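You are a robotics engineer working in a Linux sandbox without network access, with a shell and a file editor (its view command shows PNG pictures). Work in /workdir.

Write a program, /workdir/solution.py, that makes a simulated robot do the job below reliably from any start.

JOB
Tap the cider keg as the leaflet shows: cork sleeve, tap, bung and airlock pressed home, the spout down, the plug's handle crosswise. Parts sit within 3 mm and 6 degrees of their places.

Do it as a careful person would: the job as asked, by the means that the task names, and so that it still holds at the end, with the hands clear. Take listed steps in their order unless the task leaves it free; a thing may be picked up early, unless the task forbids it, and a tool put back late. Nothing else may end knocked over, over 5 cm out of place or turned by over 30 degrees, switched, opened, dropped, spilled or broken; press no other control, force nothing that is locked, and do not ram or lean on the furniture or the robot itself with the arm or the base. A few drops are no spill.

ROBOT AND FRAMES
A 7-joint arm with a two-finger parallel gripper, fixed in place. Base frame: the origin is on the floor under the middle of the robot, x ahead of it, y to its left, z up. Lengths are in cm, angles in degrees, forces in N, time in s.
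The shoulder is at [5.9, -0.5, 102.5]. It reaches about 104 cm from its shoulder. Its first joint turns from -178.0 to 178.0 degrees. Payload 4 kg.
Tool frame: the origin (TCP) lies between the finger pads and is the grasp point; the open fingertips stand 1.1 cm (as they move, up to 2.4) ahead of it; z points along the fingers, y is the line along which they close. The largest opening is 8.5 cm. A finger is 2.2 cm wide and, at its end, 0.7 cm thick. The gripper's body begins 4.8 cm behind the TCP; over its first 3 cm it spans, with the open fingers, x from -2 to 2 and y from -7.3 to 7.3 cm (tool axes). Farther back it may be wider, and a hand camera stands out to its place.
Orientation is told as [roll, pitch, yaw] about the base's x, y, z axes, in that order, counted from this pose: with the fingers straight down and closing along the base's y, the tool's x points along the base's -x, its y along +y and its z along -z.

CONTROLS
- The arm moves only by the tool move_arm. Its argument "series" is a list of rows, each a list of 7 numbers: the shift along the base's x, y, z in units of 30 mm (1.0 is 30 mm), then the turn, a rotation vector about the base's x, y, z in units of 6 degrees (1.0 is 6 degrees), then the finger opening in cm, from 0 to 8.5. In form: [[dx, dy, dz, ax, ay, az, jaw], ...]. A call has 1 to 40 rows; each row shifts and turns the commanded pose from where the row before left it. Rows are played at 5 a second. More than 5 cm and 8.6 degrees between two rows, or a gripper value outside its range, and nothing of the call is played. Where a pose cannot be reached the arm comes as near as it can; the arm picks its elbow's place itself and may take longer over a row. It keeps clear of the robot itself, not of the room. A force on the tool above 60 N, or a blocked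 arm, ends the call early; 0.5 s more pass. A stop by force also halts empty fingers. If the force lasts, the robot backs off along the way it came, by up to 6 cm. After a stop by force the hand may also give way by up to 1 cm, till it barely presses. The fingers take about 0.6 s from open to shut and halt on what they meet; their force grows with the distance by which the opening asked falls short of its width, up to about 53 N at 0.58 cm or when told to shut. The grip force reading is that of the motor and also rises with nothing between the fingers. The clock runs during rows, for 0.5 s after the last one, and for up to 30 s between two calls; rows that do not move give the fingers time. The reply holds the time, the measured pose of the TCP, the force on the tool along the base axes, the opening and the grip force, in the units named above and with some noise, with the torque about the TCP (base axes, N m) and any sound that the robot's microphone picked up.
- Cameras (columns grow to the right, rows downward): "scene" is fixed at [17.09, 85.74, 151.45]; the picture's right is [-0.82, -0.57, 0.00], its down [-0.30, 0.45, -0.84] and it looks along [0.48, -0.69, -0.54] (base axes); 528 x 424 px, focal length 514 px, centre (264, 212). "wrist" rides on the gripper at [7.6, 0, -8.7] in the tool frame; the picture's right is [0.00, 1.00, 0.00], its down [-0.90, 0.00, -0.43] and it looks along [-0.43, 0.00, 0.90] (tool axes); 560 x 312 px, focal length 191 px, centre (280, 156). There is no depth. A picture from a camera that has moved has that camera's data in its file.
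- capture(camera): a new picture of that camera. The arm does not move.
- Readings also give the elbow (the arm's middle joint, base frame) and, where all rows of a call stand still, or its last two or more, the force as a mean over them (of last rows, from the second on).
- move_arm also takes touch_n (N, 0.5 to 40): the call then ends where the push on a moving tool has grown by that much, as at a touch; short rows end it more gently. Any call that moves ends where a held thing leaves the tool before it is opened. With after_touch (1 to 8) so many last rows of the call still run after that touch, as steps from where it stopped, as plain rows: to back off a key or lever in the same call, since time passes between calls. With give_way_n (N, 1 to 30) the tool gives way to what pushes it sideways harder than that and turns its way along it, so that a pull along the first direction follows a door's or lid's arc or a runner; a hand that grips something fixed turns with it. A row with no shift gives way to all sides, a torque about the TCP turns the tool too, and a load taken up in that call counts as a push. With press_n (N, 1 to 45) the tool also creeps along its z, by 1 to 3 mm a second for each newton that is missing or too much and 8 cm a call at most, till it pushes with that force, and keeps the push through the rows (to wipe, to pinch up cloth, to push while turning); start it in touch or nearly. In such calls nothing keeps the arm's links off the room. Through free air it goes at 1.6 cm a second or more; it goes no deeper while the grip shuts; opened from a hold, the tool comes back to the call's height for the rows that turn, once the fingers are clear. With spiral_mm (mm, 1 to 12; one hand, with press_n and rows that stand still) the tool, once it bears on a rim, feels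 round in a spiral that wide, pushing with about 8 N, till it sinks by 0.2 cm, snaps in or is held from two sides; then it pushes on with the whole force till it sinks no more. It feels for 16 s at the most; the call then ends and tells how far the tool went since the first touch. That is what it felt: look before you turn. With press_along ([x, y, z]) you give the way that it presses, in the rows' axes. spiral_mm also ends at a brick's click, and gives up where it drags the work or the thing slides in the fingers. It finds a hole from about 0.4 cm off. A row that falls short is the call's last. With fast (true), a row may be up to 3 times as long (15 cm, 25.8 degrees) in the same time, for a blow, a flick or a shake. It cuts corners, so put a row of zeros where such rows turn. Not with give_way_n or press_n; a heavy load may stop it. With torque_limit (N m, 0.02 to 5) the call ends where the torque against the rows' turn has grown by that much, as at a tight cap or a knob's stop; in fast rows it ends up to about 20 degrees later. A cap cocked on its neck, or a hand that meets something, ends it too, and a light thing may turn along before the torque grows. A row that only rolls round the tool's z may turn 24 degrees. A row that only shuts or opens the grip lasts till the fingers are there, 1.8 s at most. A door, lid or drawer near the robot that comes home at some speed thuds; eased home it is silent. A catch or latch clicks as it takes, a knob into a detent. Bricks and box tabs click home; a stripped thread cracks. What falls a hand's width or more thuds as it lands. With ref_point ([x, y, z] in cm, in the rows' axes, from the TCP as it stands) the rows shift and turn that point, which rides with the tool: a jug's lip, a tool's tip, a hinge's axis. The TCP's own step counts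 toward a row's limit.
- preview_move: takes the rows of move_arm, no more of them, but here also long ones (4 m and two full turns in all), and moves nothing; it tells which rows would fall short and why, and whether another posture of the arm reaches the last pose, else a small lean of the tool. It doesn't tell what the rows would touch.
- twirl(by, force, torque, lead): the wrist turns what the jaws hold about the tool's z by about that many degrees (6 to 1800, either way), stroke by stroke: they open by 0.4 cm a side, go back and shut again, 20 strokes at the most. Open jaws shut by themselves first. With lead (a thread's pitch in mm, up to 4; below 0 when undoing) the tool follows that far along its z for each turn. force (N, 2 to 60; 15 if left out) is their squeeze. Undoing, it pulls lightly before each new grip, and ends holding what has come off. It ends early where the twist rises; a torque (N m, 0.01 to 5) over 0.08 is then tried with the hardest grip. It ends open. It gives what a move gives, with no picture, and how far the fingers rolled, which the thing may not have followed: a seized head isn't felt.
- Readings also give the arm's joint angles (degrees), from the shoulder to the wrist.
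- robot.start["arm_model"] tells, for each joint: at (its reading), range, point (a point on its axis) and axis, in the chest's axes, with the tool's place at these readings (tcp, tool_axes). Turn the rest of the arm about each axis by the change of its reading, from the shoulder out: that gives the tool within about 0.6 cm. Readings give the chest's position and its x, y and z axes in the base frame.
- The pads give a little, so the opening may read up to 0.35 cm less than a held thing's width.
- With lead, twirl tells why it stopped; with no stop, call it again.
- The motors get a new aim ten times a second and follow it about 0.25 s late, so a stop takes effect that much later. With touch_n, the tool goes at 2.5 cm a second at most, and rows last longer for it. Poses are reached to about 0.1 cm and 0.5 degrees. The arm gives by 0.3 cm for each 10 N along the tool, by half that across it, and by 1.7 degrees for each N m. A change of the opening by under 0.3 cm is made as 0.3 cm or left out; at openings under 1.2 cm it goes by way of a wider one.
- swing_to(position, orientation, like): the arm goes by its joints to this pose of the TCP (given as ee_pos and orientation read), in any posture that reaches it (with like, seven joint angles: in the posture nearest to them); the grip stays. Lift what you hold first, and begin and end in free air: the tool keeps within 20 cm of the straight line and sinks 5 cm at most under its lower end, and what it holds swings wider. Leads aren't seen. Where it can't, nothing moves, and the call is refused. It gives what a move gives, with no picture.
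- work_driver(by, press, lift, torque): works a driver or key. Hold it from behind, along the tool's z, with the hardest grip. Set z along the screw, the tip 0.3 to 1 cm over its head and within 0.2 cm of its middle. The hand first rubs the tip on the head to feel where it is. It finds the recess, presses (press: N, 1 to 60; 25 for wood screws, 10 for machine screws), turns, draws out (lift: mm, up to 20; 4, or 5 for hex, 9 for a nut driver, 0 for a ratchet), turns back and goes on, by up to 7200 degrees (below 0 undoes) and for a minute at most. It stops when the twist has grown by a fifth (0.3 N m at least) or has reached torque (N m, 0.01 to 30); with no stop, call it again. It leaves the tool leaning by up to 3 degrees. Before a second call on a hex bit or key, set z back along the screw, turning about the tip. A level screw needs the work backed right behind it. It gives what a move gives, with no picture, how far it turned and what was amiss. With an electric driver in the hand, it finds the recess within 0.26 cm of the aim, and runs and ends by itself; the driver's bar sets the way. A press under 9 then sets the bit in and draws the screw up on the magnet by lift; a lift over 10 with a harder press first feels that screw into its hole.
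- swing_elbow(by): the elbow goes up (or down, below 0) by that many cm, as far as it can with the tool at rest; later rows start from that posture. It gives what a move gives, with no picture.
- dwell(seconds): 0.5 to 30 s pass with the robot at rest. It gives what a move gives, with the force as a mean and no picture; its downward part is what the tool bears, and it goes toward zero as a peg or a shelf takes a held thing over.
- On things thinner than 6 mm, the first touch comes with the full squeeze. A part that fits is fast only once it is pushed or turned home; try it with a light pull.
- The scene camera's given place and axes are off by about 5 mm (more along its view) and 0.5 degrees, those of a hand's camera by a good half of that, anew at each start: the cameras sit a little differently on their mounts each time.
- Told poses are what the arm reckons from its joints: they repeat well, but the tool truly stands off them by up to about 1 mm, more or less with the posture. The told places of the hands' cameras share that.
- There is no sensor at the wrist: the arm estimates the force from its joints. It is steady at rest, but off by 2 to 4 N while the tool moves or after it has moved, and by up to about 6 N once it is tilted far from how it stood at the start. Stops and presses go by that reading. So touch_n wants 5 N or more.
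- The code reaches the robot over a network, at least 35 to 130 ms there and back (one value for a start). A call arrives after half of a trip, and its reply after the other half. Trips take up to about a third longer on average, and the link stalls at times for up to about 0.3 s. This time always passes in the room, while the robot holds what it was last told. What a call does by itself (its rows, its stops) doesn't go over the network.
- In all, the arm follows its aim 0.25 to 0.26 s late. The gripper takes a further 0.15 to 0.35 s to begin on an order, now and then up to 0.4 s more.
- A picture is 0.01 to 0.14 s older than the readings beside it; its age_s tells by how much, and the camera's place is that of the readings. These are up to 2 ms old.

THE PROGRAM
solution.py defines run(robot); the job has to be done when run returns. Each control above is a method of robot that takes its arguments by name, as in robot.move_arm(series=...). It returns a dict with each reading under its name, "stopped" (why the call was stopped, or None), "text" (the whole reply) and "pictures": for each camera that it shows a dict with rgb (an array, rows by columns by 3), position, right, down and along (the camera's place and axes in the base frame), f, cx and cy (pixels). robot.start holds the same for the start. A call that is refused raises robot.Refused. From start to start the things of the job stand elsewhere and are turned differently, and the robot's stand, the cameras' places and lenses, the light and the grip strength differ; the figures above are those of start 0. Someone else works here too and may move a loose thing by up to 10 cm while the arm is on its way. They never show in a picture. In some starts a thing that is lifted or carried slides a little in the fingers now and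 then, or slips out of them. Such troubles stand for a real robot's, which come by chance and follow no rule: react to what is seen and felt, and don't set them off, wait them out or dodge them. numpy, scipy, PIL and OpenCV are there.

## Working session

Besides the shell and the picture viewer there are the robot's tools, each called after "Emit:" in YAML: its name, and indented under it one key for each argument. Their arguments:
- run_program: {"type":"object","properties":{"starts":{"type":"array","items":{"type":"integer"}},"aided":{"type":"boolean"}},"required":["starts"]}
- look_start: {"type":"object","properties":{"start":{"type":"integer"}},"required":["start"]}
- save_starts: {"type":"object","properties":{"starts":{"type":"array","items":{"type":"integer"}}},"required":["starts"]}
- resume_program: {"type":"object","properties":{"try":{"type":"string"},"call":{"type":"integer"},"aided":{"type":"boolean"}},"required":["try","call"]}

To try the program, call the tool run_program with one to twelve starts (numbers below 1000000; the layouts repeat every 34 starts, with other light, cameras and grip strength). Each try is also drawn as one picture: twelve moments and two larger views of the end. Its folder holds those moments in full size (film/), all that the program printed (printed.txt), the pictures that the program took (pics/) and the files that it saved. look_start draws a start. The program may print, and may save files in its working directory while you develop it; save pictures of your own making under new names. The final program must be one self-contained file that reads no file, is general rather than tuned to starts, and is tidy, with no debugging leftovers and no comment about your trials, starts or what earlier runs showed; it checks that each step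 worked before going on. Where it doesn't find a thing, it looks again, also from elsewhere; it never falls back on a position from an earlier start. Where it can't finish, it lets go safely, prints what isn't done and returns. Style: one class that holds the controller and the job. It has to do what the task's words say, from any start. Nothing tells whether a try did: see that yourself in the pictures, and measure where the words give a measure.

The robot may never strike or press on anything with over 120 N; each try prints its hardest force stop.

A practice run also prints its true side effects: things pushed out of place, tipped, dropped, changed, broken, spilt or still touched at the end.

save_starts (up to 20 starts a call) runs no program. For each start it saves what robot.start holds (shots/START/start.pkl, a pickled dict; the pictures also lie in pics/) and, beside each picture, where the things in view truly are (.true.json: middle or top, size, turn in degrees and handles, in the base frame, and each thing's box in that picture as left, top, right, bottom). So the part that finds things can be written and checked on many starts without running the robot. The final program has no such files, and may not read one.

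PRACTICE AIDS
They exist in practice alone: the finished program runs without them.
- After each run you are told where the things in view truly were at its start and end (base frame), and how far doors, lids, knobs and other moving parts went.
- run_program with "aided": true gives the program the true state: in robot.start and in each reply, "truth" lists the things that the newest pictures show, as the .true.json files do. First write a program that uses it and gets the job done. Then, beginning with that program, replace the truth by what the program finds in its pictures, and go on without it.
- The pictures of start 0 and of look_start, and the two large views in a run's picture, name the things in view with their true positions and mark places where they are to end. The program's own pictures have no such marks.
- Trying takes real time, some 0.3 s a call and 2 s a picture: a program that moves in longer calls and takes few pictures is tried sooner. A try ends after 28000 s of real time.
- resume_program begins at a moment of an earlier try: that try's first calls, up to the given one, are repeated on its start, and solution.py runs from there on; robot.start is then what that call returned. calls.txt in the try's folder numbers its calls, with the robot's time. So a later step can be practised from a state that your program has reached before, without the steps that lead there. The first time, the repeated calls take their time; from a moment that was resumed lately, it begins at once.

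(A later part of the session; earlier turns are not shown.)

View /workdir/start0/pics/000_scene.png

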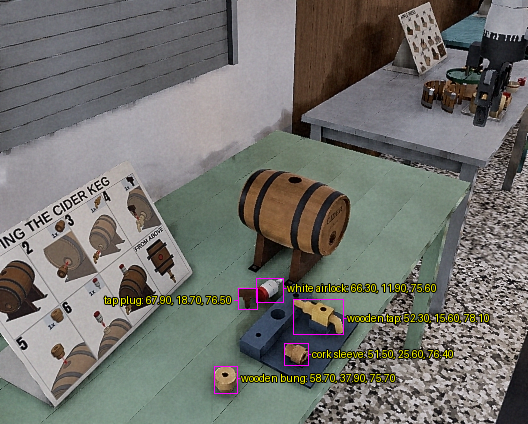

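```bash
cd /workdir; ls; wc -l src/*; cat build.sh; cat src/a_geometry.py
```

```text
P.pkl
P2.pkl
P3.pkl
base.py
build.sh
crop.py
dbg.py
dbg_rec.py
fitdev.py
pics
runs
shapes.py
shots
solution.py
src
start0
t1.py
t2.py
t3.py
t4.py
t5.py
util.py
  266 src/a_geometry.py
  256 src/b_vision.py
  121 src/c_arm.py
   64 src/d_grasps.py
  578 src/e_class.py
 1285 total
#!/bin/sh
cd /workdir && cat src/[a-y]_*.py $1 > solution.py && cd /tmp && mkdir -p chk && cd chk && python -c "import sys; sys.path.insert(0,'/workdir'); import solution"
"""Taps the cider keg: cork sleeve, tap, plug, bung and airlock, in the leaflet's order.

Lengths are in cm, forces in N and angles in radians unless said otherwise. A pose is a 4 x 4 matrix.
A part's own frame has its origin at the shoulder that seats, with z pointing out of the hole.
"""
from functools import lru_cache
from itertools import product
from types import SimpleNamespace as Record

import cv2
import numpy as np
from scipy.spatial import ConvexHull
from scipy.spatial.transform import Rotation

X, Y, Z = np.eye(3)
DEG = np.pi / 180
TABLE = 74.0
FINGERS_DOWN = np.diag([-1.0, 1.0, -1.0])
WIDE_OPEN = 8.5
MAST = np.array([-6.0, 18.0])


# ---------------------------------------------------------------- poses

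def norm(v):
    return np.linalg.norm(v, axis=-1)


def unit(v):
    return v / np.maximum(norm(v), 1e-9)[..., None]


def pose(turn=np.eye(3), at=(0, 0, 0)):
    turn, at = np.asarray(turn, float), np.asarray(at, float)
    out = np.zeros(np.broadcast_shapes(turn.shape[:-2], at.shape[:-1]) + (4, 4))
    out[..., :3, :3], out[..., :3, 3], out[..., 3, 3] = turn, at, 1
    return out


def shift(by):
    return pose(at=by)


def spin(axis, angle):
    vectors = np.asarray(angle, float)[..., None] * axis
    turns = Rotation.from_rotvec(vectors.reshape(-1, 3)).as_matrix()
    return pose(turns.reshape(vectors.shape + (3,)))


def facing(z, y):
    """The turn that has this z axis, and its y axis as near to the given one as can be."""
    x = unit(np.cross(y, z))
    z = np.broadcast_to(unit(np.asarray(z, float)), x.shape)
    return pose(np.stack([x, np.cross(z, x), z], -1))


def twist(step):
    return pose(Rotation.from_rotvec(step[3:]).as_matrix(), step[:3])


def inverse(T):
    return np.linalg.inv(T)


def apply(T, points):
    return np.asarray(points, float) @ np.swapaxes(T[..., :3, :3], -1, -2) + (
        T[:3, 3] if T.ndim == 2 else T[..., None, :3, 3])


def turn_between(start, goal):
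    return Rotation.from_matrix(goal[..., :3, :3] @ np.swapaxes(start[..., :3, :3], -1, -2)).as_rotvec()


def circle(count):
    return np.arange(count) * 2 * np.pi / count


def heading(angle):
    return np.stack([np.cos(angle), np.sin(angle), np.zeros_like(angle)], -1)


def bearing(v):
    return np.arctan2(v[1], v[0])


def slope(azimuth, elevation):
    return np.cos(elevation)[..., None] * heading(azimuth) + np.sin(elevation)[..., None] * Z


def grid(*axes):
    return np.stack(np.meshgrid(*axes, indexing="ij"), -1).reshape(-1, len(axes)).astype(float)


# ---------------------------------------------------------------- shapes

def box(x, y, z):
    return grid(x, y, z)


def lathe(*profile, sides=24):
    """Corners of a body of revolution about z, from (radius, height) pairs."""
    return np.vstack([radius * heading(circle(sides)) + height * Z for radius, height in profile])


def solid(*corners, colour=None):
    """The convex hull of the corners, with its planes and the two planes that meet in each edge."""
    corners = np.vstack(corners)
    hull = ConvexHull(corners)
    face, side = np.nonzero(hull.neighbors > np.arange(len(hull.neighbors))[:, None])
    left, right = hull.equations[face], hull.equations[hull.neighbors[face, side]]
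    bend = (left[:, :3] * right[:, :3]).sum(1)
    real = bend < 0.99999
    ends = np.stack([hull.simplices[face, (side + 1) % 3], hull.simplices[face, (side + 2) % 3]], 1)
    return Record(corners=corners[hull.vertices], faces=corners[hull.simplices], edges=corners[ends[real]],
                  left=left[real], right=right[real], sharp=bend[real] < 0.4,
                  planes=np.unique(hull.equations.round(5), axis=0), colour=colour)


def skin(body, pitch):
    """Points all over a solid's surface, about a pitch apart; corners and edges come first."""
    count = int(np.ptp(body.corners, axis=0).max() / pitch * 2) + 2
    shares = grid(*[np.linspace(0, 1, count)] * 2)
    shares = np.column_stack([shares, 1 - shares.sum(1)])[shares.sum(1) <= 1]
    along = np.linspace(0, 1, count)[:, None, None]
    points = np.vstack([body.corners, *(along * body.edges[:, 0] + (1 - along) * body.edges[:, 1]),
                        *(shares @ body.faces)])
    return points[np.unique(np.round(points / pitch), axis=0, return_index=True)[1]]


def ring(place, radius, radial=False):
    """A circle marked on a surface: its line segments and the surface's normal at each."""
    out = heading(circle(32)) @ place[:3, :3].T
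    points = place[:3, 3] + radius * out
    return np.stack([points, np.roll(points, -1, 0)], 1), out if radial else np.tile(place[:3, 2], (32, 1))


def model(solids, marks=(), bulk=None, spots=(), **more):
    """Solids, marks and printed spots are what a camera sees of a thing; the hand keeps clear of its bulk."""
    corners = np.vstack([body.corners for body in solids])
    middle = (corners.min(0) + corners.max(0)) / 2
    bulk = bulk or solids
    pitch = max(0.5, norm(corners - middle).max() / 8)
    return Record(solids=solids, marks=marks, bulk=bulk, painted=[*solids, *spots], corners=corners, middle=middle,
                  radius=norm(corners - middle).max(), skin=np.vstack([skin(body, pitch) for body in bulk]), **more)


def keg_model():
    """The keg on its cradle: origin on the table under the bung hole, x from the tap's head to the back."""
    def girth(x):
        return 8.32 - 1.31 * (x / 11) ** 2

    def staves(xs, sides):
        return apply(axis, lathe(*[(girth(x), x) for x in xs], sides=sides))

    axis = shift(13.5 * Z) @ facing(X, Z)
    cradle = [solid(box((x - 1.05, x + 1.05), (-7.96, 7.96), (0,)), box((x - 1.05, x + 1.05), (-6.27, 6.27), (8,)))
              for x in (-5, 5)]
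    feet = [solid(box((x - 1.15, x + 1.15), (-9.95, 9.95), (0, 0.2))) for x in (-5, 5)]
    rim = lathe((6.2, -11), (7.05, -11), (6.2, -10), (7.25, -10), sides=16).reshape(4, 16, 3)
    chime = [solid(apply(axis, rim[:, [k - 1, k]].reshape(-1, 3))) for k in range(16)]
    marks = [ring(axis @ shift(side * x * Z), girth(x) + 0.05, radial=True)
             for x in (4.19, 5.81, 8.98, 10.61) for side in (-1, 1)]
    marks += [ring(TAP_HOLE, 1.17), ring(TAP_HOLE, 1.79), ring(shift(21.72 * Z), 1.47)]
    return model([solid(staves(np.linspace(-11, 11, 11), 48), colour="wood")] + cradle + feet, marks,
                 [solid(staves((-10.4, -7, -3, 0, 3, 7, 11), 20))] + chime + cradle + feet)


def board_model():
    """The board that the tap and the sleeve lie on: origin on the table, x towards its rail."""
    blocks = [((-8, 8), (-10, 10), (0, 0.8)), ((3.17, 8), (-10, 10), (0, 3.38)),
              ((-4.29, -1.19), (-5.27, -2.73), (0.8, 3.2))]
    holes = [ring(shift((5.57, y, 3.38)), radius) for y, radius in ((-7, 0.63), (0, 1.52), (7, 0.52))]
    return model([solid(box(*block), colour="blue") for block in blocks], holes)


def leaflet_model():
    """The leaflet on its stand: origin on the table under the middle of its lower edge, x to its back."""
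    slope = shift(0.2 * Z) @ spin(Y, -62 * DEG)
    sheet = apply(slope, box((0, 30.3), (-21, 21), (-0.3, 0)))
    drawings = [solid(apply(slope, lathe((size, 0), (size, 0.1), sides=8) + (x, y, 0)), colour="walnut")
                for x, y, size in ((20.5, 15.3, 4.3), (6.5, -5, 4.3), (8, -15.3, 3.3))]
    return model([solid(sheet, colour="paper")], bulk=[solid(sheet, box((0, 20), (-21, 21), (0,)))], spots=drawings)


def tap_solids():
    bends = ((0, 5.81, 0), (0, 6.97, 10), (-0.48, 7.5, 50), (-1.2, 7.73, 82), (-2.3, 7.97, 90))
    discs = [apply(shift((0, y, z)) @ spin(X, angle * DEG), lathe((0.79, 0), sides=16)) for y, z, angle in bends]
    pieces = [lathe((0.53, -2.6), (0.73, -2.3), (0.73, 0)), lathe((1.16, 0), (1.26, 0.3), (1.11, 1.05)),
              lathe((1.14, 1.05), (1.14, 2.2)), box((-1.31, 1.31), (-1.4, 1.4), (2.2, 5.8))]
    return [solid(piece, colour="wood") for piece in pieces + [np.vstack(discs[k:k + 2]) for k in range(4)]]


def plug_solids():
    handle = np.vstack([box((-1.72, 1.72), (-0.54, 0.54), (0.86, 2.34)), box((-1.95, 1.95), (-0.31, 0.31), (0.86, 2.34)),
                        box((-1.72, 1.72), (-0.31, 0.31), (0.63, 2.57))])
    pieces = [lathe((0.38, -2.53), (0.53, -2.23), (0.53, 0)), lathe((0.91, 0), (0.91, 0.37)),
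              lathe((0.6, 0.37), (0.6, 0.63)), handle]
    return [solid(piece, colour="walnut") for piece in pieces]


def stopper(nose, head, bore, **more):
    """A stepped stopper with a bore; nose and head are each (radius, length, chamfer)."""
    (r0, l0, c0), (r1, l1, c1) = nose, head
    solids = [solid(lathe((r0 - c0, -l0), (r0, c0 - l0), (r0, 0), sides=32), colour="wood"),
              solid(lathe((r1, 0), (r1, l1 - c1), (r1 - c1, l1), sides=32), colour="wood")]
    marks = [ring(shift(l1 * Z), bore), ring(shift(-l0 * Z) @ spin(X, np.pi), bore)]
    return model(solids, marks, nose=l0, back=l1, holds=[(None, 2 * r1, 0.0, l1 - c1)], rolls=None, **more)


def airlock_solids():
    white = [lathe((0.38, -1.96), (0.53, -1.56), (0.53, 0)), lathe((0.9, 0), (0.9, 0.42)),
             lathe((0.9, 0.42), (1.64, 1.05), (1.64, 4.42), sides=32)]
    cap = lathe((1.67, 4.42), (1.67, 5.29), (1.52, 5.44), sides=32)
    return [solid(piece, colour="white") for piece in white] + [solid(cap, colour="red")]


# A part goes into its host at "seat", given in the host's frame; "rolls" are its right turns about its own
# axis (None: any). "nose" is the length that goes in and "back" the height of the face that can be pressed.
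# Each of its "holds" is (the roll of the closing line or None for any, width, from height, to height), and
# each of its "rests" the (tilt, roll), in degrees, at which it can be laid down; the better ones come first.
TAP_HOLE = shift((-10.4, 0, 10)) @ facing(-X, Z)
PLUG_HOLE = shift((0, 1.4, 4.0)) @ facing(Y, Z)
MODELS = {
    "keg": keg_model(),
    "board": board_model(),
    "leaflet": leaflet_model(),
    "sleeve": stopper((1.21, 1.8, 0.12), (1.61, 2.0, 0.1), 0.69, host="keg", seat=TAP_HOLE, rests=[(0, 0), (90, 0)]),
    "tap": model(tap_solids(), [ring(PLUG_HOLE, 0.6)], host="sleeve", seat=shift(2.0 * Z), rolls=(0,),
                 nose=2.6, back=5.8, rests=[(90, 0), (90, 180)],
                 holds=[(0, 2.62, 2.2, 5.8), (np.pi / 2, 2.8, 2.2, 5.8), (None, 2.45, 0.1, 1.5)]),
    "plug": model(plug_solids(), host="tap", seat=PLUG_HOLE, rolls=(0, np.pi), nose=2.53, back=2.57, rests=[(95, 90)],
                  holds=[(0, 3.95, 0.7, 2.5), (np.pi / 2, 1.08, 0.7, 2.5)]),
    "bung": stopper((1.45, 1.6, 0.19), (2.0, 1.8, 0.17), 0.48, host="keg", seat=shift(21.8 * Z), rests=[(0, 0), (90, 0)]),
    "airlock": model(airlock_solids(), host="bung", seat=shift(1.8 * Z), rolls=None, nose=1.96, back=5.44,
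                     rests=[(90, 0)], holds=[(None, 3.3, 1.05, 5.3)]),
}
FIXTURES = ("keg", "board", "leaflet")
PARTS = ("sleeve", "tap", "plug", "bung", "airlock")


def fingertip(jaw):
    """How far ahead of the TCP the fingertips stand at this opening."""
    return np.sqrt(5.75 ** 2 - (jaw / 2 - 0.57) ** 2) - 3.33


def finger_solids(jaw):
    tip, half, knuckle = fingertip(jaw), jaw / 2, 6.2 + 0.08 * jaw
    pieces = [
        [box((-1.1, 1.1), (half, half + 0.75), (tip - 3.8, tip))],
        [box((-0.8, 0.8), (half + 0.5, half + 1.25), (tip - 1.9,)),
         box((-1.4, 1.4), (half + 0.2, half + 3.1), (tip - 5.7, tip - 4.6))],
        [box((-1.95, 1.95), (half + 0.1, half + 1.4), (tip - 5.1, tip - 3.9)), box((-1.95, 1.95), (0.7, 2), (-8.4, -7.2))],
        [box((-1.4, 1.4), (half + 1.8, half + 3.1), (tip - 5.7, tip - 4.6)),
         box((-1.4, 1.4), (knuckle - 1.5, knuckle), (tip - 10.2 + 0.14 * (WIDE_OPEN - jaw), tip - 8.2)),
         box((-1.4, 1.4), (3,), (-9.2,))],
    ]
    return [solid(np.vstack(piece) * (1, side, 1)) for piece in pieces for side in (-1, 1)]


CAMERA = shift((7.6, 0, -8.7)) @ spin(Y, -25.4 * DEG) @ spin(Z, np.pi / 2)
PALM = solid(box((-2.2, 2.2), (-3.2, 3.2), (-6.1,)), lathe((3.9, -9), (4.0, -14), sides=12))
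WRIST = [solid(lathe((4.4, -13), (4.7, -31), sides=12)),
         solid(apply(CAMERA, box((-2.3, 2.3), (-1.7, 1.7), (-2.7, 0.2)))),
         solid(box((3,), (-1.2, 1.2), (-13.5, -11.5)), box((8.5,), (-1.2, 1.2), (-11.5, -10))),
         solid(box((3, 7.5), (-4.7, 4.7), (-17.5, -13.8))),
         solid(box((-5.7, -3), (-1.5, 1.5), (-13, -8.5)))]
```

```bash
cd /workdir; cat src/b_vision.py
```

```text
# ---------------------------------------------------------------- pictures

AREA_PITCH = 0.75
AREA = grid(np.arange(10, 115, AREA_PITCH), np.arange(-105, 105, AREA_PITCH), (TABLE,)).reshape(140, 280, 3)
SURE = 0.56


def colour_maps(rgb):
    """For each material, how surely each pixel shows it (-1 to 1), judged against the green table top."""
    logs = np.log(cv2.GaussianBlur(rgb.astype(np.float32), (0, 0), 0.6) + 6)
    red, light, blue = logs[..., 0] - logs[..., 1], logs[..., 1], logs[..., 2] - logs[..., 1]
    greenness = np.where((red < 0.2) & (light > 3.8), -np.maximum(red - 0.1, blue) - red - blue, -1)
    table = greenness >= np.percentile(greenness, 92)
    for _ in range(4):
        middle = [np.median(channel[table]) for channel in (red, blue, light)]
        distance = np.hypot(red - middle[0], blue - middle[1]) + (light <= 3.8)
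        table = distance <= max(0.07, distance.min())
    red, blue, light = red - middle[0], blue - middle[1], light - middle[2]

    def all_of(*tests):
        return np.clip(np.minimum.reduce(tests), -1, 1).astype(np.float32)

    green = all_of((0.11 - np.abs(red)) / 0.04, (0.15 - np.abs(blue)) / 0.05, (0.16 - red - blue) / 0.06,
                   (light + 1.2) / 0.2)
    return {
        "table": green,
        "paper": -green,
        "wood": all_of((red - 0.17) / 0.06, (0.95 - red) / 0.2, (red - blue - 0.25) / 0.1, (light + 1.4) / 0.3),
        "walnut": all_of((red - 0.2) / 0.08, (red - blue - 0.15) / 0.1, (-0.35 - light) / 0.2),
        "white": all_of((red + blue - 0.13) / 0.06, (0.35 - red) / 0.1, (blue - 0.02) / 0.05, (light + 0.7) / 0.2),
        "red": all_of((red - 0.75) / 0.15, (blue + 0.1) / 0.15),
        "blue": all_of((blue - red - 0.13) / 0.08, (-0.4 - light) / 0.2),
    }


def new_view(camera, picture, tool, jaw):
    axes = facing(np.array(picture["along"], float), np.array(picture["down"], float))
    rgb = np.asarray(picture["rgb"])
    return Record(camera=camera, told=shift(picture["position"]) @ axes, f=picture["f"], size=rgb.shape[1::-1],
                  centre=np.array([picture["cx"], picture["cy"]]) - 0.5, colours=colour_maps(rgb),
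                  tones=cv2.GaussianBlur(np.sqrt(rgb.astype(np.float32) * 128), (0, 0), 0.6), tool=tool,
                  hand=finger_solids(jaw) + [PALM] + (WRIST if camera == "scene" else []))


def project(view, points):
    """Pixels of points in the camera's frame; what is behind the camera lands outside the picture."""
    ahead = points[..., 2:] > 0.5
    return np.where(ahead, points[..., :2] / np.where(ahead, points[..., 2:], 1) * view.f + view.centre, -1e3)


def sample(image, pixels, method=cv2.INTER_LINEAR):
    pixels = pixels.astype(np.float32)
    return cv2.remap(image, pixels[..., 0], pixels[..., 1], method)


def blocked(body, place, eye, points, grow):
    """Which points a solid, grown by so much, hides from the eye."""
    local = inverse(place)
    eye, planes = apply(local, eye), body.planes
    rate = (apply(local, points) - eye) @ planes[:, :3].T
    with np.errstate(divide="ignore", invalid="ignore"):
        crossing = (grow - planes[:, 3] - planes[:, :3] @ eye) / rate
    enter, leave = np.where(rate < 0, crossing, -9).max(1), np.where(rate > 0, crossing, 9).min(1)
    return (enter < leave) & (enter < 1) & (leave > 0)


def may_hide(body, place, eye, spot):
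    """Whether a solid lies on the eye's side of a spot."""
    planes = body.planes @ inverse(place)
    parting = planes[(planes @ np.r_[spot, 1]).argmax()]
    return parting @ np.r_[eye, 1] < 0


def silhouette(view, eye, placed_solids):
    """The pixels that these solids cover."""
    mask = np.zeros(view.size[::-1], np.uint8)
    along = np.linspace(0, 1, 12)[:, None, None]
    for body, place in placed_solids:
        points = apply(inverse(eye) @ place, np.vstack(along * body.edges[:, 0] + (1 - along) * body.edges[:, 1]))
        pixels = project(view, points[points[:, 2] > 1])
        if len(pixels) > 2:
            cv2.fillConvexPoly(mask, cv2.convexHull(np.round(pixels).astype(np.int32)), 1)
    return cv2.dilate(mask, np.ones((3, 3), np.uint8)) > 0


# ---------------------------------------------------------------- finding shapes by their colour

def lying_turns(name):
    """The ways in which a loose part may stand, lie or lean, and the tilt of its axis in each."""
    rolls = {"tap": circle(4), "plug": circle(8)[:4]}.get(name, [0])
    yaws, tilts, rolls = grid(circle(24), np.array((0, 65, 90, 115, 180)) * DEG, rolls).T
    turns = spin(Z, yaws) @ spin(Y, tilts) @ spin(Z, rolls)
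    looks = turns[:, :3, :3].reshape(-1, 9) if MODELS[name].rolls else turns[:, :3, 2]
    different = np.unique(looks.round(2) + 0.0, axis=0, return_index=True)[1]
    return turns[different], tilts[different]


def stencils(shape, turns, sight):
    """A square of probe points across a line of sight, and for each colour and turn of the shape the
    weights that compare the probes inside its outline with those just outside."""
    across = facing(sight, Y + 0.37 * X)[:3, :2]
    cells = 26 if shape.radius < 20 else 40
    cell = 2.5 * shape.radius / cells
    probes = (grid(np.arange(cells), np.arange(cells))[:, ::-1] - (cells - 1) / 2) * cell @ across.T
    colours = sorted({body.colour for body in shape.painted if body.colour})
    weights = {colour: np.zeros((len(turns), cells * cells), np.float32) for colour in colours}
    for k, turn in enumerate(turns[:, :3, :3]):
        paint = np.zeros((cells, cells), np.uint8)
        turned = [((body.corners - shape.middle) @ turn.T, body.colour) for body in shape.painted]
        for corners, colour in sorted(turned, key=lambda item: -(item[0] @ sight).max()):
            flat = corners @ across / (1 + corners @ sight / (sight @ sight))[:, None] / cell + (cells - 1) / 2
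            flat -= 0.5 * unit(flat - flat.mean(0))
            cv2.fillConvexPoly(paint, cv2.convexHull(np.round(flat * 16).astype(np.int32)),
                               colours.index(colour) + 1 if colour else 9, shift=4)
        for number, colour in enumerate(colours, 1):
            inside = (paint == number).astype(np.uint8)
            around = (cv2.dilate(inside, np.ones((5, 5), np.uint8)) > inside) & (paint != 9)
            weights[colour][k] = (inside / max(inside.sum(), 25) - around / max(around.sum(), 25)).ravel()
    return probes, {colour: w / (2 * len(colours)) for colour, w in weights.items()}


def colour_match(shape, turns, middles, sights):
    """How well (-1 to 1) the shape shows for each turn and each place of its middle. A sight is a view,
    its camera's pose and the mask of the pixels that count."""
    score, counted = 0, 0.3
    for view, eye, valid in sights:
        probes, weights = stencils(shape, turns, middles.mean(0) - eye[:3, 3])
        local = inverse(eye)
        pixels = project(view, apply(local, middles)[:, None] + probes @ local[:3, :3].T)
        seen = sample(valid, pixels)
        for colour, weight in weights.items():
            score = score + weight @ (sample(view.colours[colour], pixels) * seen).T
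            counted = counted + np.abs(weight) @ seen.T
    return score / counted


def colour_peaks(colour, size, places, sights, count):
    """The places at which the views agree best on a patch of this colour and size."""
    total, counted = np.zeros(len(places)), 0.5
    for view, eye, valid in sights:
        points = apply(inverse(eye), places)
        blur = max(1.0, 0.25 * size * view.f / np.median(norm(points)))
        maps = cv2.GaussianBlur(np.dstack([(view.colours[colour] + 1) / 2 * valid, valid]), (0, 0), blur)
        found = np.vstack([sample(maps, pixels[None])[0] for pixels in np.array_split(project(view, points), 8)])
        total, counted = total + found[:, 0], counted + found[:, 1]
    strength, peaks = total / counted, []
    while len(peaks) < count and strength.max() > 0.02:
        peaks.append(places[strength.argmax()])
        strength[norm(places[:, :2] - peaks[-1][:2]) < 0.75 * size] = 0
    return peaks


# ---------------------------------------------------------------- fitting shapes to edges

def contour(shape, eye, gap):
    """Points, about this angle apart, on the lines of a shape that an eye in its frame sees, and their tangents."""
    lines, on_solid = [], 0
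    for body in shape.solids:
        left, right = (planes[:, :3] @ eye + planes[:, 3] > 0 for planes in (body.left, body.right))
        lines.append(body.edges[(left != right) | (left & right & body.sharp)])
        on_solid += len(lines[-1])
    for segments, normals in shape.marks:
        lines.append(segments[(unit(eye - segments[:, 0]) * normals).sum(1) > 0.25])
    start, end = np.vstack(lines).swapaxes(0, 1)
    lengths = norm(unit(start - eye) - unit(end - eye)) / gap
    reached = np.cumsum(lengths)
    steps = np.arange(0.5, reached[-1])
    line = np.searchsorted(reached, steps)
    points = end[line] + ((reached[line] - steps) / lengths[line])[:, None] * (start - end)[line]
    visible = np.ones(len(points), bool)
    for body in shape.solids:
        visible &= (line >= on_solid) | ~blocked(body, np.eye(4), eye, points, -0.04)
    return points[visible], unit(end - start)[line][visible]


def nearest_edges(view, pixels, normals, reach):
    """How far along its normal each pixel is from an edge of the picture, and how clear that edge is (0 to 1)."""
    steps = np.arange(-reach - 1.5, reach + 1.6, 0.5)
    line = pixels[:, None] + steps[:, None] * normals[:, None]
    aside = (normals[:, ::-1] * (1, -1))[:, None]
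    tones = sum(sample(view.tones, line + k * aside, cv2.INTER_CUBIC) for k in (-1, 0, 1)) / 3
    change = norm(tones[:, 2:] - tones[:, :-2])
    before, here, after, steps = change[:, :-2], change[:, 1:-1], change[:, 2:], steps[2:-2]
    merit = np.where((here >= after) & (here > before), np.minimum(here, 40) * np.exp(-1.4 * (steps / reach) ** 2), 0)
    best = np.arange(len(merit)), merit.argmax(1)
    before, here, after = before[best], here[best], after[best]
    offset = steps[best[1]] + np.clip(0.25 * (before - after) / np.minimum(before - 2 * here + after, -1e-6), -0.5, 0.5)
    return offset, np.clip((here - 4) / 16, 0, 1) * (merit[best] > 0)


def edge_errors(view, eye, name, places, reach):
    """Compares a thing's lines with a picture's edges: the errors in pixels, their weights, and how they
    change with a small motion of the thing (in its frame) and of the camera (in its frame)."""
    shape, relative = MODELS[name], inverse(eye) @ places[name]
    points, tangents = contour(shape, inverse(relative)[:3, 3], (2.5 if name in PARTS else 5) / view.f)
    pixels = project(view, apply(relative, points))
    keep = ((pixels > reach + 3) & (pixels < np.array(view.size) - reach - 4)).all(1)
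    others = [(body, place, 0.05) for other, place in places.items() if other != name for body in MODELS[other].bulk]
    for body, place, grow in others + [(body, view.tool, 0.15) for body in view.hand]:
        if keep.any():
            keep[keep] = ~blocked(body, place, eye[:3, 3], apply(places[name], points[keep]), grow)
    if keep.sum() < 3:
        return None
    points, pixels = points[keep], pixels[keep]
    seen = apply(relative, points)
    across = np.cross(seen, tangents[keep] @ relative[:3, :3].T)
    across /= np.maximum(norm(across[:, :2]), 1e-9)[:, None]
    offset, weight = nearest_edges(view, pixels, across[:, :2], reach)
    gain = across * view.f / seen[:, 2:]
    own = gain @ relative[:3, :3]
    return Record(offset=offset, weight=weight, pixels=pixels,
                  by_thing=np.hstack([own, np.cross(points - shape.middle, own)]),
                  by_camera=-np.hstack([gain, np.cross(seen, gain)]))


def fit_edges(views, places, mounts, slack, reaches):
    """Moves things and camera mounts till the things' lines lie on the pictures' edges.

    slack gives, for each thing or camera to be fitted, a 6 x n matrix of the motions that are likely.
    Returns the new places and mounts, and for each thing the share of its lines that found an edge."""
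    start, now = {**places, **mounts}, {**places, **mounts}
    ends = np.cumsum([0] + [motions.shape[1] for motions in slack.values()])
    columns = {name: slice(a, b) for name, a, b in zip(slack, ends, ends[1:])}
    amounts, support = np.zeros(ends[-1]), {}
    for reach in reaches:
        rows, errors, weights, owners = [np.zeros((0, ends[-1]))], [[]], [[]], []
        for view, name in product(views, [name for name in slack if name in places]):
            found = edge_errors(view, view.told @ now[view.camera], name, {key: now[key] for key in places}, reach)
            if found:
                rows.append(np.zeros((len(found.offset), ends[-1])))
                rows[-1][:, columns[name]] = found.by_thing @ slack[name]
                if view.camera in slack:
                    rows[-1][:, columns[view.camera]] = found.by_camera @ slack[view.camera]
                errors.append(found.offset)
                weights.append(found.weight)
                owners += [name] * len(found.offset)
        rows, errors, weights = np.vstack(rows), np.concatenate(errors), np.concatenate(weights)
        step = np.zeros(ends[-1])
        for _ in range(8):
            trust = weights / (1 + ((errors - rows @ step) / (0.25 * reach)) ** 2) / (0.4 * reach) ** 2
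            step = np.linalg.solve(rows.T * trust @ rows + np.eye(ends[-1]), rows.T @ (trust * errors) - amounts)
        amounts += step
        hits = np.minimum(2 * weights, 1) * (np.abs(errors - rows @ step) < 0.9)
        for name, motions in slack.items():
            middle = MODELS[name].middle if name in places else np.zeros(3)
            now[name] = start[name] @ shift(middle) @ twist(motions @ amounts[columns[name]]) @ shift(-middle)
            mine = [owner == name for owner in owners]
            support[name] = hits[mine].sum() / (sum(mine) + 5)
    return {name: now[name] for name in places}, {name: now[name] for name in mounts}, support


def freedom(shifts, turns, axes=np.eye(3)):
    """Likely motions: so many cm along, and so many degrees about, each of the axes."""
    return np.kron(np.eye(2), axes) * np.r_[np.broadcast_to(shifts, 3), np.broadcast_to(turns, 3) * DEG]
```

```bash
cd /workdir; cat src/c_arm.py src/d_grasps.py; cat dbg.py src/dbg.py 2>/dev/null
```

```text
# ---------------------------------------------------------------- the arm

def read_pose(reading):
    turn = Rotation.from_euler("xyz", reading["orientation"], degrees=True).as_matrix()
    return pose(turn @ FINGERS_DOWN, reading["ee_pos"])


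def arm_model(start):
    told = start["arm_model"]
    chest = pose(np.transpose(start["chest axes"]), start["chest position"])
    arm = Record(zero=np.radians(told["at"]), limits=np.radians(told["range"]), points=apply(chest, told["point"]),
                 axes=unit(np.array(told["axis"]) @ chest[:3, :3].T),
                 tool=chest @ pose(np.transpose(told["tool_axes"]), told["tcp"]))
    (arm.tool,), (arm.points,), (arm.axes,) = forward(arm, np.zeros((1, 7)))
    arm.zero = np.zeros(7)
    arm.shoulder = np.r_[arm.points[0, :2], arm.points[1, 2]]
    arm.upper, arm.fore, arm.hand = np.diff([*arm.points[[1, 3, 5], 2], arm.tool[2, 3]])
    arm.signs = np.sign(arm.axes @ (Y + Z))
    return arm


def forward(arm, joints):
    """For each row of joint angles the tool's pose, and a point on each joint's axis and its direction."""
    carried, points, axes = pose(at=np.zeros((len(joints), 3))), [], []
    for point, axis, angles in zip(arm.points, arm.axes, (joints - arm.zero).T):
        points.append(apply(carried, [point])[:, 0])
        axes.append(carried[:, :3, :3] @ axis)
        carried = carried @ shift(point) @ spin(axis, angles) @ shift(-point)
    return carried @ arm.tool, np.stack(points, 1), np.stack(axes, 1)


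def converge(arm, joints, goals, turning=1.0):
    """Moves each row of joint angles as little as it can towards its goal, within the joints' ranges."""
    weights = np.r_[np.full(3, 1 / 30), np.full(3, turning)]
    for _ in range(10):
        tools, points, axes = forward(arm, joints)
        error = np.hstack([(goals - tools)[:, :3, 3], turn_between(tools, goals)]) * weights
        rates = np.dstack([np.cross(axes, tools[:, None, :3, 3] - points), axes]) * weights
        step = rates @ np.linalg.solve(rates.swapaxes(1, 2) @ rates + 0.002 * np.eye(6), error[..., None])
        joints = np.clip(joints + np.clip(step[..., 0], -0.3, 0.3), *(arm.limits + (3 * DEG, -3 * DEG)).T)
    return joints


def ball_joint(turns, other_way):
    """The three angles, about z, y and z, that make up each turn."""
    side = -1 if other_way else 1
    return np.stack([np.arctan2(side * turns[..., 1, 2], side * turns[..., 0, 2]),
                     side * np.arccos(np.clip(turns[..., 2, 2], -1, 1)),
                     np.arctan2(side * turns[..., 2, 1], -side * turns[..., 2, 0])], -1)


def postures(arm, tools):
    """For each pose of the tool the joint angles of a fixed set of postures, and how awkward each one is."""
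    swivels = np.arange(-75, 76, 15) * DEG
    reach = tools[:, :3, 3] - arm.hand * tools[:, :3, 2] - arm.shoulder
    length, ahead = norm(reach), unit(reach)[:, None]
    bend = np.arccos(np.clip((length ** 2 - arm.upper ** 2 - arm.fore ** 2) / (2 * arm.upper * arm.fore), -1, 1))
    rise = np.arctan2(arm.fore * np.sin(bend), arm.upper + arm.fore * np.cos(bend))[:, None, None]
    above = unit(Z - ahead * ahead[..., 2:])
    out = np.cos(swivels)[:, None] * above + np.sin(swivels)[:, None] * np.cross(ahead, above)
    upper = facing(np.cos(rise) * ahead + np.sin(rise) * out, np.cross(out, ahead))[..., :3, :3]
    wrist = (upper @ spin(Y, bend)[:, None, :3, :3]).swapaxes(2, 3) @ (tools[:, None, :3, :3] @ arm.tool[:3, :3].T)
    elbow = np.broadcast_to(bend[:, None, None], upper.shape[:2] + (1,))
    joints = np.hstack([np.dstack([ball_joint(upper, back), elbow, ball_joint(wrist, flipped)])
                        for back, flipped in product((False, True), repeat=2)]) * arm.signs
    margins = np.minimum(joints - arm.limits[:, 0], arm.limits[:, 1] - joints) / DEG
    tight = np.maximum(0, 1 - margins / (25, 15, 25, 20, 25, 15, 25))
    awkward = (3 * tight ** 2).sum(2) + np.tile(swivels, 4) ** 2 + np.maximum(0, 1 - np.abs(joints[..., 5]) / 0.35)
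    from_mast = norm(arm.shoulder[:2] + arm.upper * upper[..., :2, 2] - MAST)
    usable = (margins > 5).all(2) & (joints[..., 3] > 14 * DEG) & np.tile(from_mast > 15, 4)
    return joints, np.where(usable, awkward, np.inf)


def postures_along(arm, legs):
    """Like postures, for tools that go through several poses (legs, tools, 4, 4) in one posture.
    Gives the joint angles at the first pose."""
    joints, awkward = zip(*(postures(arm, tools) for tools in legs))
    jumps = np.abs(np.array(joints) - joints[0]).max((0, 3))
    return joints[0], np.where(jumps < 60 * DEG, np.max(awkward, 0) + 0.5 * jumps, np.inf)


def travel(start, goal):
    return 0.25 * np.abs(goal - start).max(-1) + 0.05 * np.abs(goal - start).sum(-1)


# ---------------------------------------------------------------- keeping clear

BODY_POINTS = np.vstack([points + 0.5 * unit(points - points.mean(0))
                         for points in (skin(body, 1.8) for body in [PALM] + WRIST)])


@lru_cache(maxsize=None)
def finger_points(jaw):
    return np.vstack([skin(body, 0.6 if k < 2 else 1.1) for k, body in enumerate(finger_solids(jaw))])


def hand_points(jaw):
    return np.vstack([finger_points(round(jaw, 1)), BODY_POINTS])


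def obstacle(body, place):
    corners = apply(place, body.corners)
    return Record(planes=body.planes @ inverse(place), low=corners.min(0), high=corners.max(0))


def clearance(poses, points, obstacles, enough, floor=TABLE):
    """For each pose of a cloud of points its least distance from the table and the obstacles, up to enough."""
    if len(poses) > 200:
        return np.concatenate([clearance(half, points, obstacles, enough, floor) for half in np.array_split(poses, 2)])
    clouds = apply(poses, points)
    gaps = np.minimum(clouds[..., 2].min(1) - floor, enough)
    low, high = clouds.min(1), clouds.max(1)
    for thing in obstacles:
        sets = np.nonzero((gaps > -0.2) & ((high > thing.low - enough) & (low < thing.high + enough)).all(1))[0]
        near = clouds[sets]
        which, point = np.nonzero(((near > thing.low - enough) & (near < thing.high + enough)).all(2))
        distances = (near[which, point] @ thing.planes[:, :3].T + thing.planes[:, 3]).max(1)
        np.minimum.at(gaps, sets[which], distances)
    return gaps


# ---------------------------------------------------------------- ways to hold a part

HOVER = 5.0
STANDOFF = 1.5
ROOMY, TIGHT = 0.9, 0.2


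def own_turns(name):
    """The turns about its axis after which a part looks the same."""
    return spin(Z, MODELS[name].rolls or circle(24))


def own_obstacles(name):
    return [obstacle(body, np.eye(4)) for body in MODELS[name].solids]


def hold(name, tools, width, costs):
    """Those poses of the tool, in a part's frame, to which the hand can come and shut on this width."""
    opening = min(width + 1.4, WIDE_OPEN)
    for back, jaw, needed in ((0, width + 0.35, 0.03), (0, opening, 0.3), (1.5, opening, 0.3), (3, opening, 0.3)):
        clear = clearance(tools @ shift(-back * Z), hand_points(jaw), own_obstacles(name), 0.5, floor=-np.inf) > needed
        tools, costs = tools[clear], costs[clear]
    return Record(tools=tools, costs=costs, width=width, opening=opening)


@lru_cache(maxsize=None)
def holds(name):
    """All the ways to hold a part: across its axis, or by its two ends, which only serves to move it."""
    shape, found = MODELS[name], []
    for rank, (roll, width, low, high) in enumerate(shape.holds):
        rolls = [roll, roll + np.pi] if roll is not None else circle(16) if shape.rolls else [0]
        roll, lean, flip, height, depth = grid(rolls, np.arange(0, 181, 15) * DEG, (0, np.pi),
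                                               np.linspace(low, high, 5)[1:], (0.5, 0.9, 1.4)).T
        tools = (spin(Z, roll - np.pi / 2) @ shift(height[:, None] * Z) @ spin(Y, np.pi - lean) @ spin(Z, flip)
                 @ shift((depth - fingertip(width))[:, None] * Z))
        line = apply(inverse(tools), np.linspace(low, high, 30)[:, None] * Z)
        gripped = ((np.abs(line[..., 0]) < 1.05) & (line[..., 2] < fingertip(width) - 0.15)).mean(1) * (high - low)
        costs = 2 * rank + 2.5 * np.maximum(0, 1.8 - gripped) + 0.5 * (1.4 - depth) * np.sin(lean)
        found.append(hold(name, tools[gripped > 0.7], width, costs[gripped > 0.7]))
    length = shape.nose + shape.back
    if length < WIDE_OPEN - 0.8:
        roll, flip, depth = grid(circle(12) if shape.rolls else [0], (0, np.pi), (0.6, 1.0)).T
        tools = (spin(Z, roll) @ shift((shape.back - length / 2) * Z) @ facing(X, Z) @ spin(Z, flip)
                 @ shift((depth - fingertip(length))[:, None] * Z))
        found.append(hold(name, tools, length, 4 - depth))
    return [way for way in found if len(way.tools)]


def pushes(name):
    """Poses of the tool, in a part's frame, at which the fingertips bear on the middle of its back."""
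    jaw = {"sleeve": 1.2, "tap": 1.8}.get(name, 0.0)
    roll, lean, flip = grid(circle(4) if MODELS[name].rolls else [0], np.arange(0, 61, 15) * DEG, (0, np.pi)).T
    edge = -1.1 * (lean > 0) * np.cos(flip)
    tools = (spin(Z, roll) @ shift(MODELS[name].back * Z) @ spin(Y, np.pi - lean) @ spin(Z, flip)
             @ shift(edge[:, None] * X - fingertip(jaw) * Z))
    clear = clearance(shift(0.3 * Z) @ tools, hand_points(jaw), own_obstacles(name), 0.5, floor=-np.inf) > 0.05
    return Record(tools=tools[clear], costs=4 * lean[clear], width=jaw, opening=jaw)


def give(tool, force):
    """How far the tool's aim has to move to change its push by this force."""
    return 0.04 * (force + (force @ tool[:3, 2]) * tool[:3, 2])


import pickle, time, functools, traceback
np.set_printoptions(precision=2, suppress=True, linewidth=220)
LOG = open("log.txt", "w"); RECORD = []; STATE = Record(depth=0, call=0, t=0, truth={})
TRUE = {'tap plug':'plug','cork sleeve':'sleeve','wooden tap':'tap','wooden bung':'bung','white airlock':'airlock','fittings board':'board','leaflet':'leaflet'}
def log(*a): print("  " * STATE.depth + " ".join(str(x) for x in a), file=LOG, flush=True)
def short(x):
    if isinstance(x, np.ndarray) and x.shape == (4, 4): return f"<{x[:3,3]} z{x[:3,2]} y{x[:3,1]}>"
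    if isinstance(x, np.ndarray): return str(x) if x.size < 8 else "arr"
    if isinstance(x, (float, np.floating)): return "%.2f" % x
    if isinstance(x, tuple): return "(" + ", ".join(short(v) for v in x) + ")"
    if isinstance(x, Record): return "view" if hasattr(x, "tones") else "{" + " ".join(f"{k}={short(v)}" for k, v in vars(x).items()) + "}"
    if isinstance(x, list): return f"[{len(x)}]"
    return str(x)[:60]
def trace(name, args=True):
    f = getattr(KegTapper, name)
    @functools.wraps(f)
    def g(self, *a, **k):
        log(f"> {name}", *([short(x) for x in a] if args else a[:1] if a and isinstance(a[0], str) else []), f"@{STATE.call} t{STATE.t:.0f}"); STATE.depth += 1; t0 = time.process_time()
        try: r = f(self, *a, **k)
        except RuntimeError as e: log("RAISE", e); raise
        finally: STATE.depth -= 1
        if r is not None: log(f"< {name}", short(r), "cpu %.1f" % (time.process_time() - t0))
        return r
    setattr(KegTapper, name, g)
for n in ("survey", "find", "fetch", "pick", "bring", "lay_down", "let_go", "insert", "inspect", "push", "ease", "press", "fit", "recover", "give_up", "plan", "search_part", "search_fixture", "settle", "aim"):
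    if hasattr(KegTapper, n): trace(n, args=n == "pick")
_read = KegTapper.read
def read(self, reply):
    STATE.t = reply["time_s"]
    try: return _read(self, reply)
    finally:
        extra = ""
        name = self.held
        if name and MODELS[name].host in self.places:
            e = apply(inverse(self.seat(name)), self.places[name][:3, 3])
            if norm(e) < 6: extra = f"rel {e} F {-self.force @ self.seat(name)[:3,:3]}"
        if not getattr(STATE, "swing", 0) or reply["stopped"] or reply.get("heard"):
            log(f"#{STATE.call}", self.tool[:3, 3], f"w{self.width:.2f}", extra or f"f {self.force}", str(reply["stopped"] or "")[:50], reply.get("heard") or "", "PICS" if reply.get("pictures") else "")
KegTapper.read = read
_step = KegTapper.swing_step
def step(self, j):
    STATE.swing = 1
    try: r = _step(self, j)
    finally: STATE.swing = 0
    if not r: log("REFUSED swing", np.degrees(j))
    return r
KegTapper.swing_step = step
def picture(self, camera):
    reply = self.robot.capture(camera=camera)
    for t in reply.get("truth") or []: STATE.truth[TRUE[t["name"]]] = t
    RECORD.append(dict(call=STATE.call, camera=camera, picture=dict(reply["pictures"][camera]), tool=self.tool, width=self.width, truth=reply.get("truth"), joints=self.joints,
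                       places=dict(self.places), mounts=dict(self.mounts), held=self.held, in_hand=self.in_hand, seated=list(self.seated)))
    log(f"#{STATE.call} picture {camera} no {len(RECORD) - 1}")
    return new_view(camera, reply["pictures"][camera], self.tool, self.width)
KegTapper.picture = picture
_lih = KegTapper.look_in_hand
def lih(self, view):
    before = self.in_hand; r = _lih(self, view); d = self.in_hand @ inverse(before); m = MODELS[self.held].middle
    t = STATE.truth.get(self.held)
    log("in hand", self.held, "shift", apply(self.in_hand, m) - apply(before, m), "turn", np.degrees(turn_between(before, self.in_hand)), short(r), "err", t and self.middle(self.held) - t["centre"])
    return r
KegTapper.look_in_hand = lih
class Counted:
    def __init__(self, robot): self.r = robot; self.start = robot.start; self.Refused = robot.Refused
    def __getattr__(self, n):
        def f(**k):
            STATE.call += 1
            try: return getattr(self.r, n)(**k)
            except self.Refused as e: log("refusal:", str(e)[:200]); raise
        return f
def run(robot):
    k = KegTapper(Counted(robot))
    try: k.run()
    except Exception: traceback.print_exc(limit=-4); log(traceback.format_exc())
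    pickle.dump(dict(start={a: b for a, b in robot.start.items() if a != "pictures"}, shots=RECORD, places=k.places), open("all.pkl", "wb"))
```

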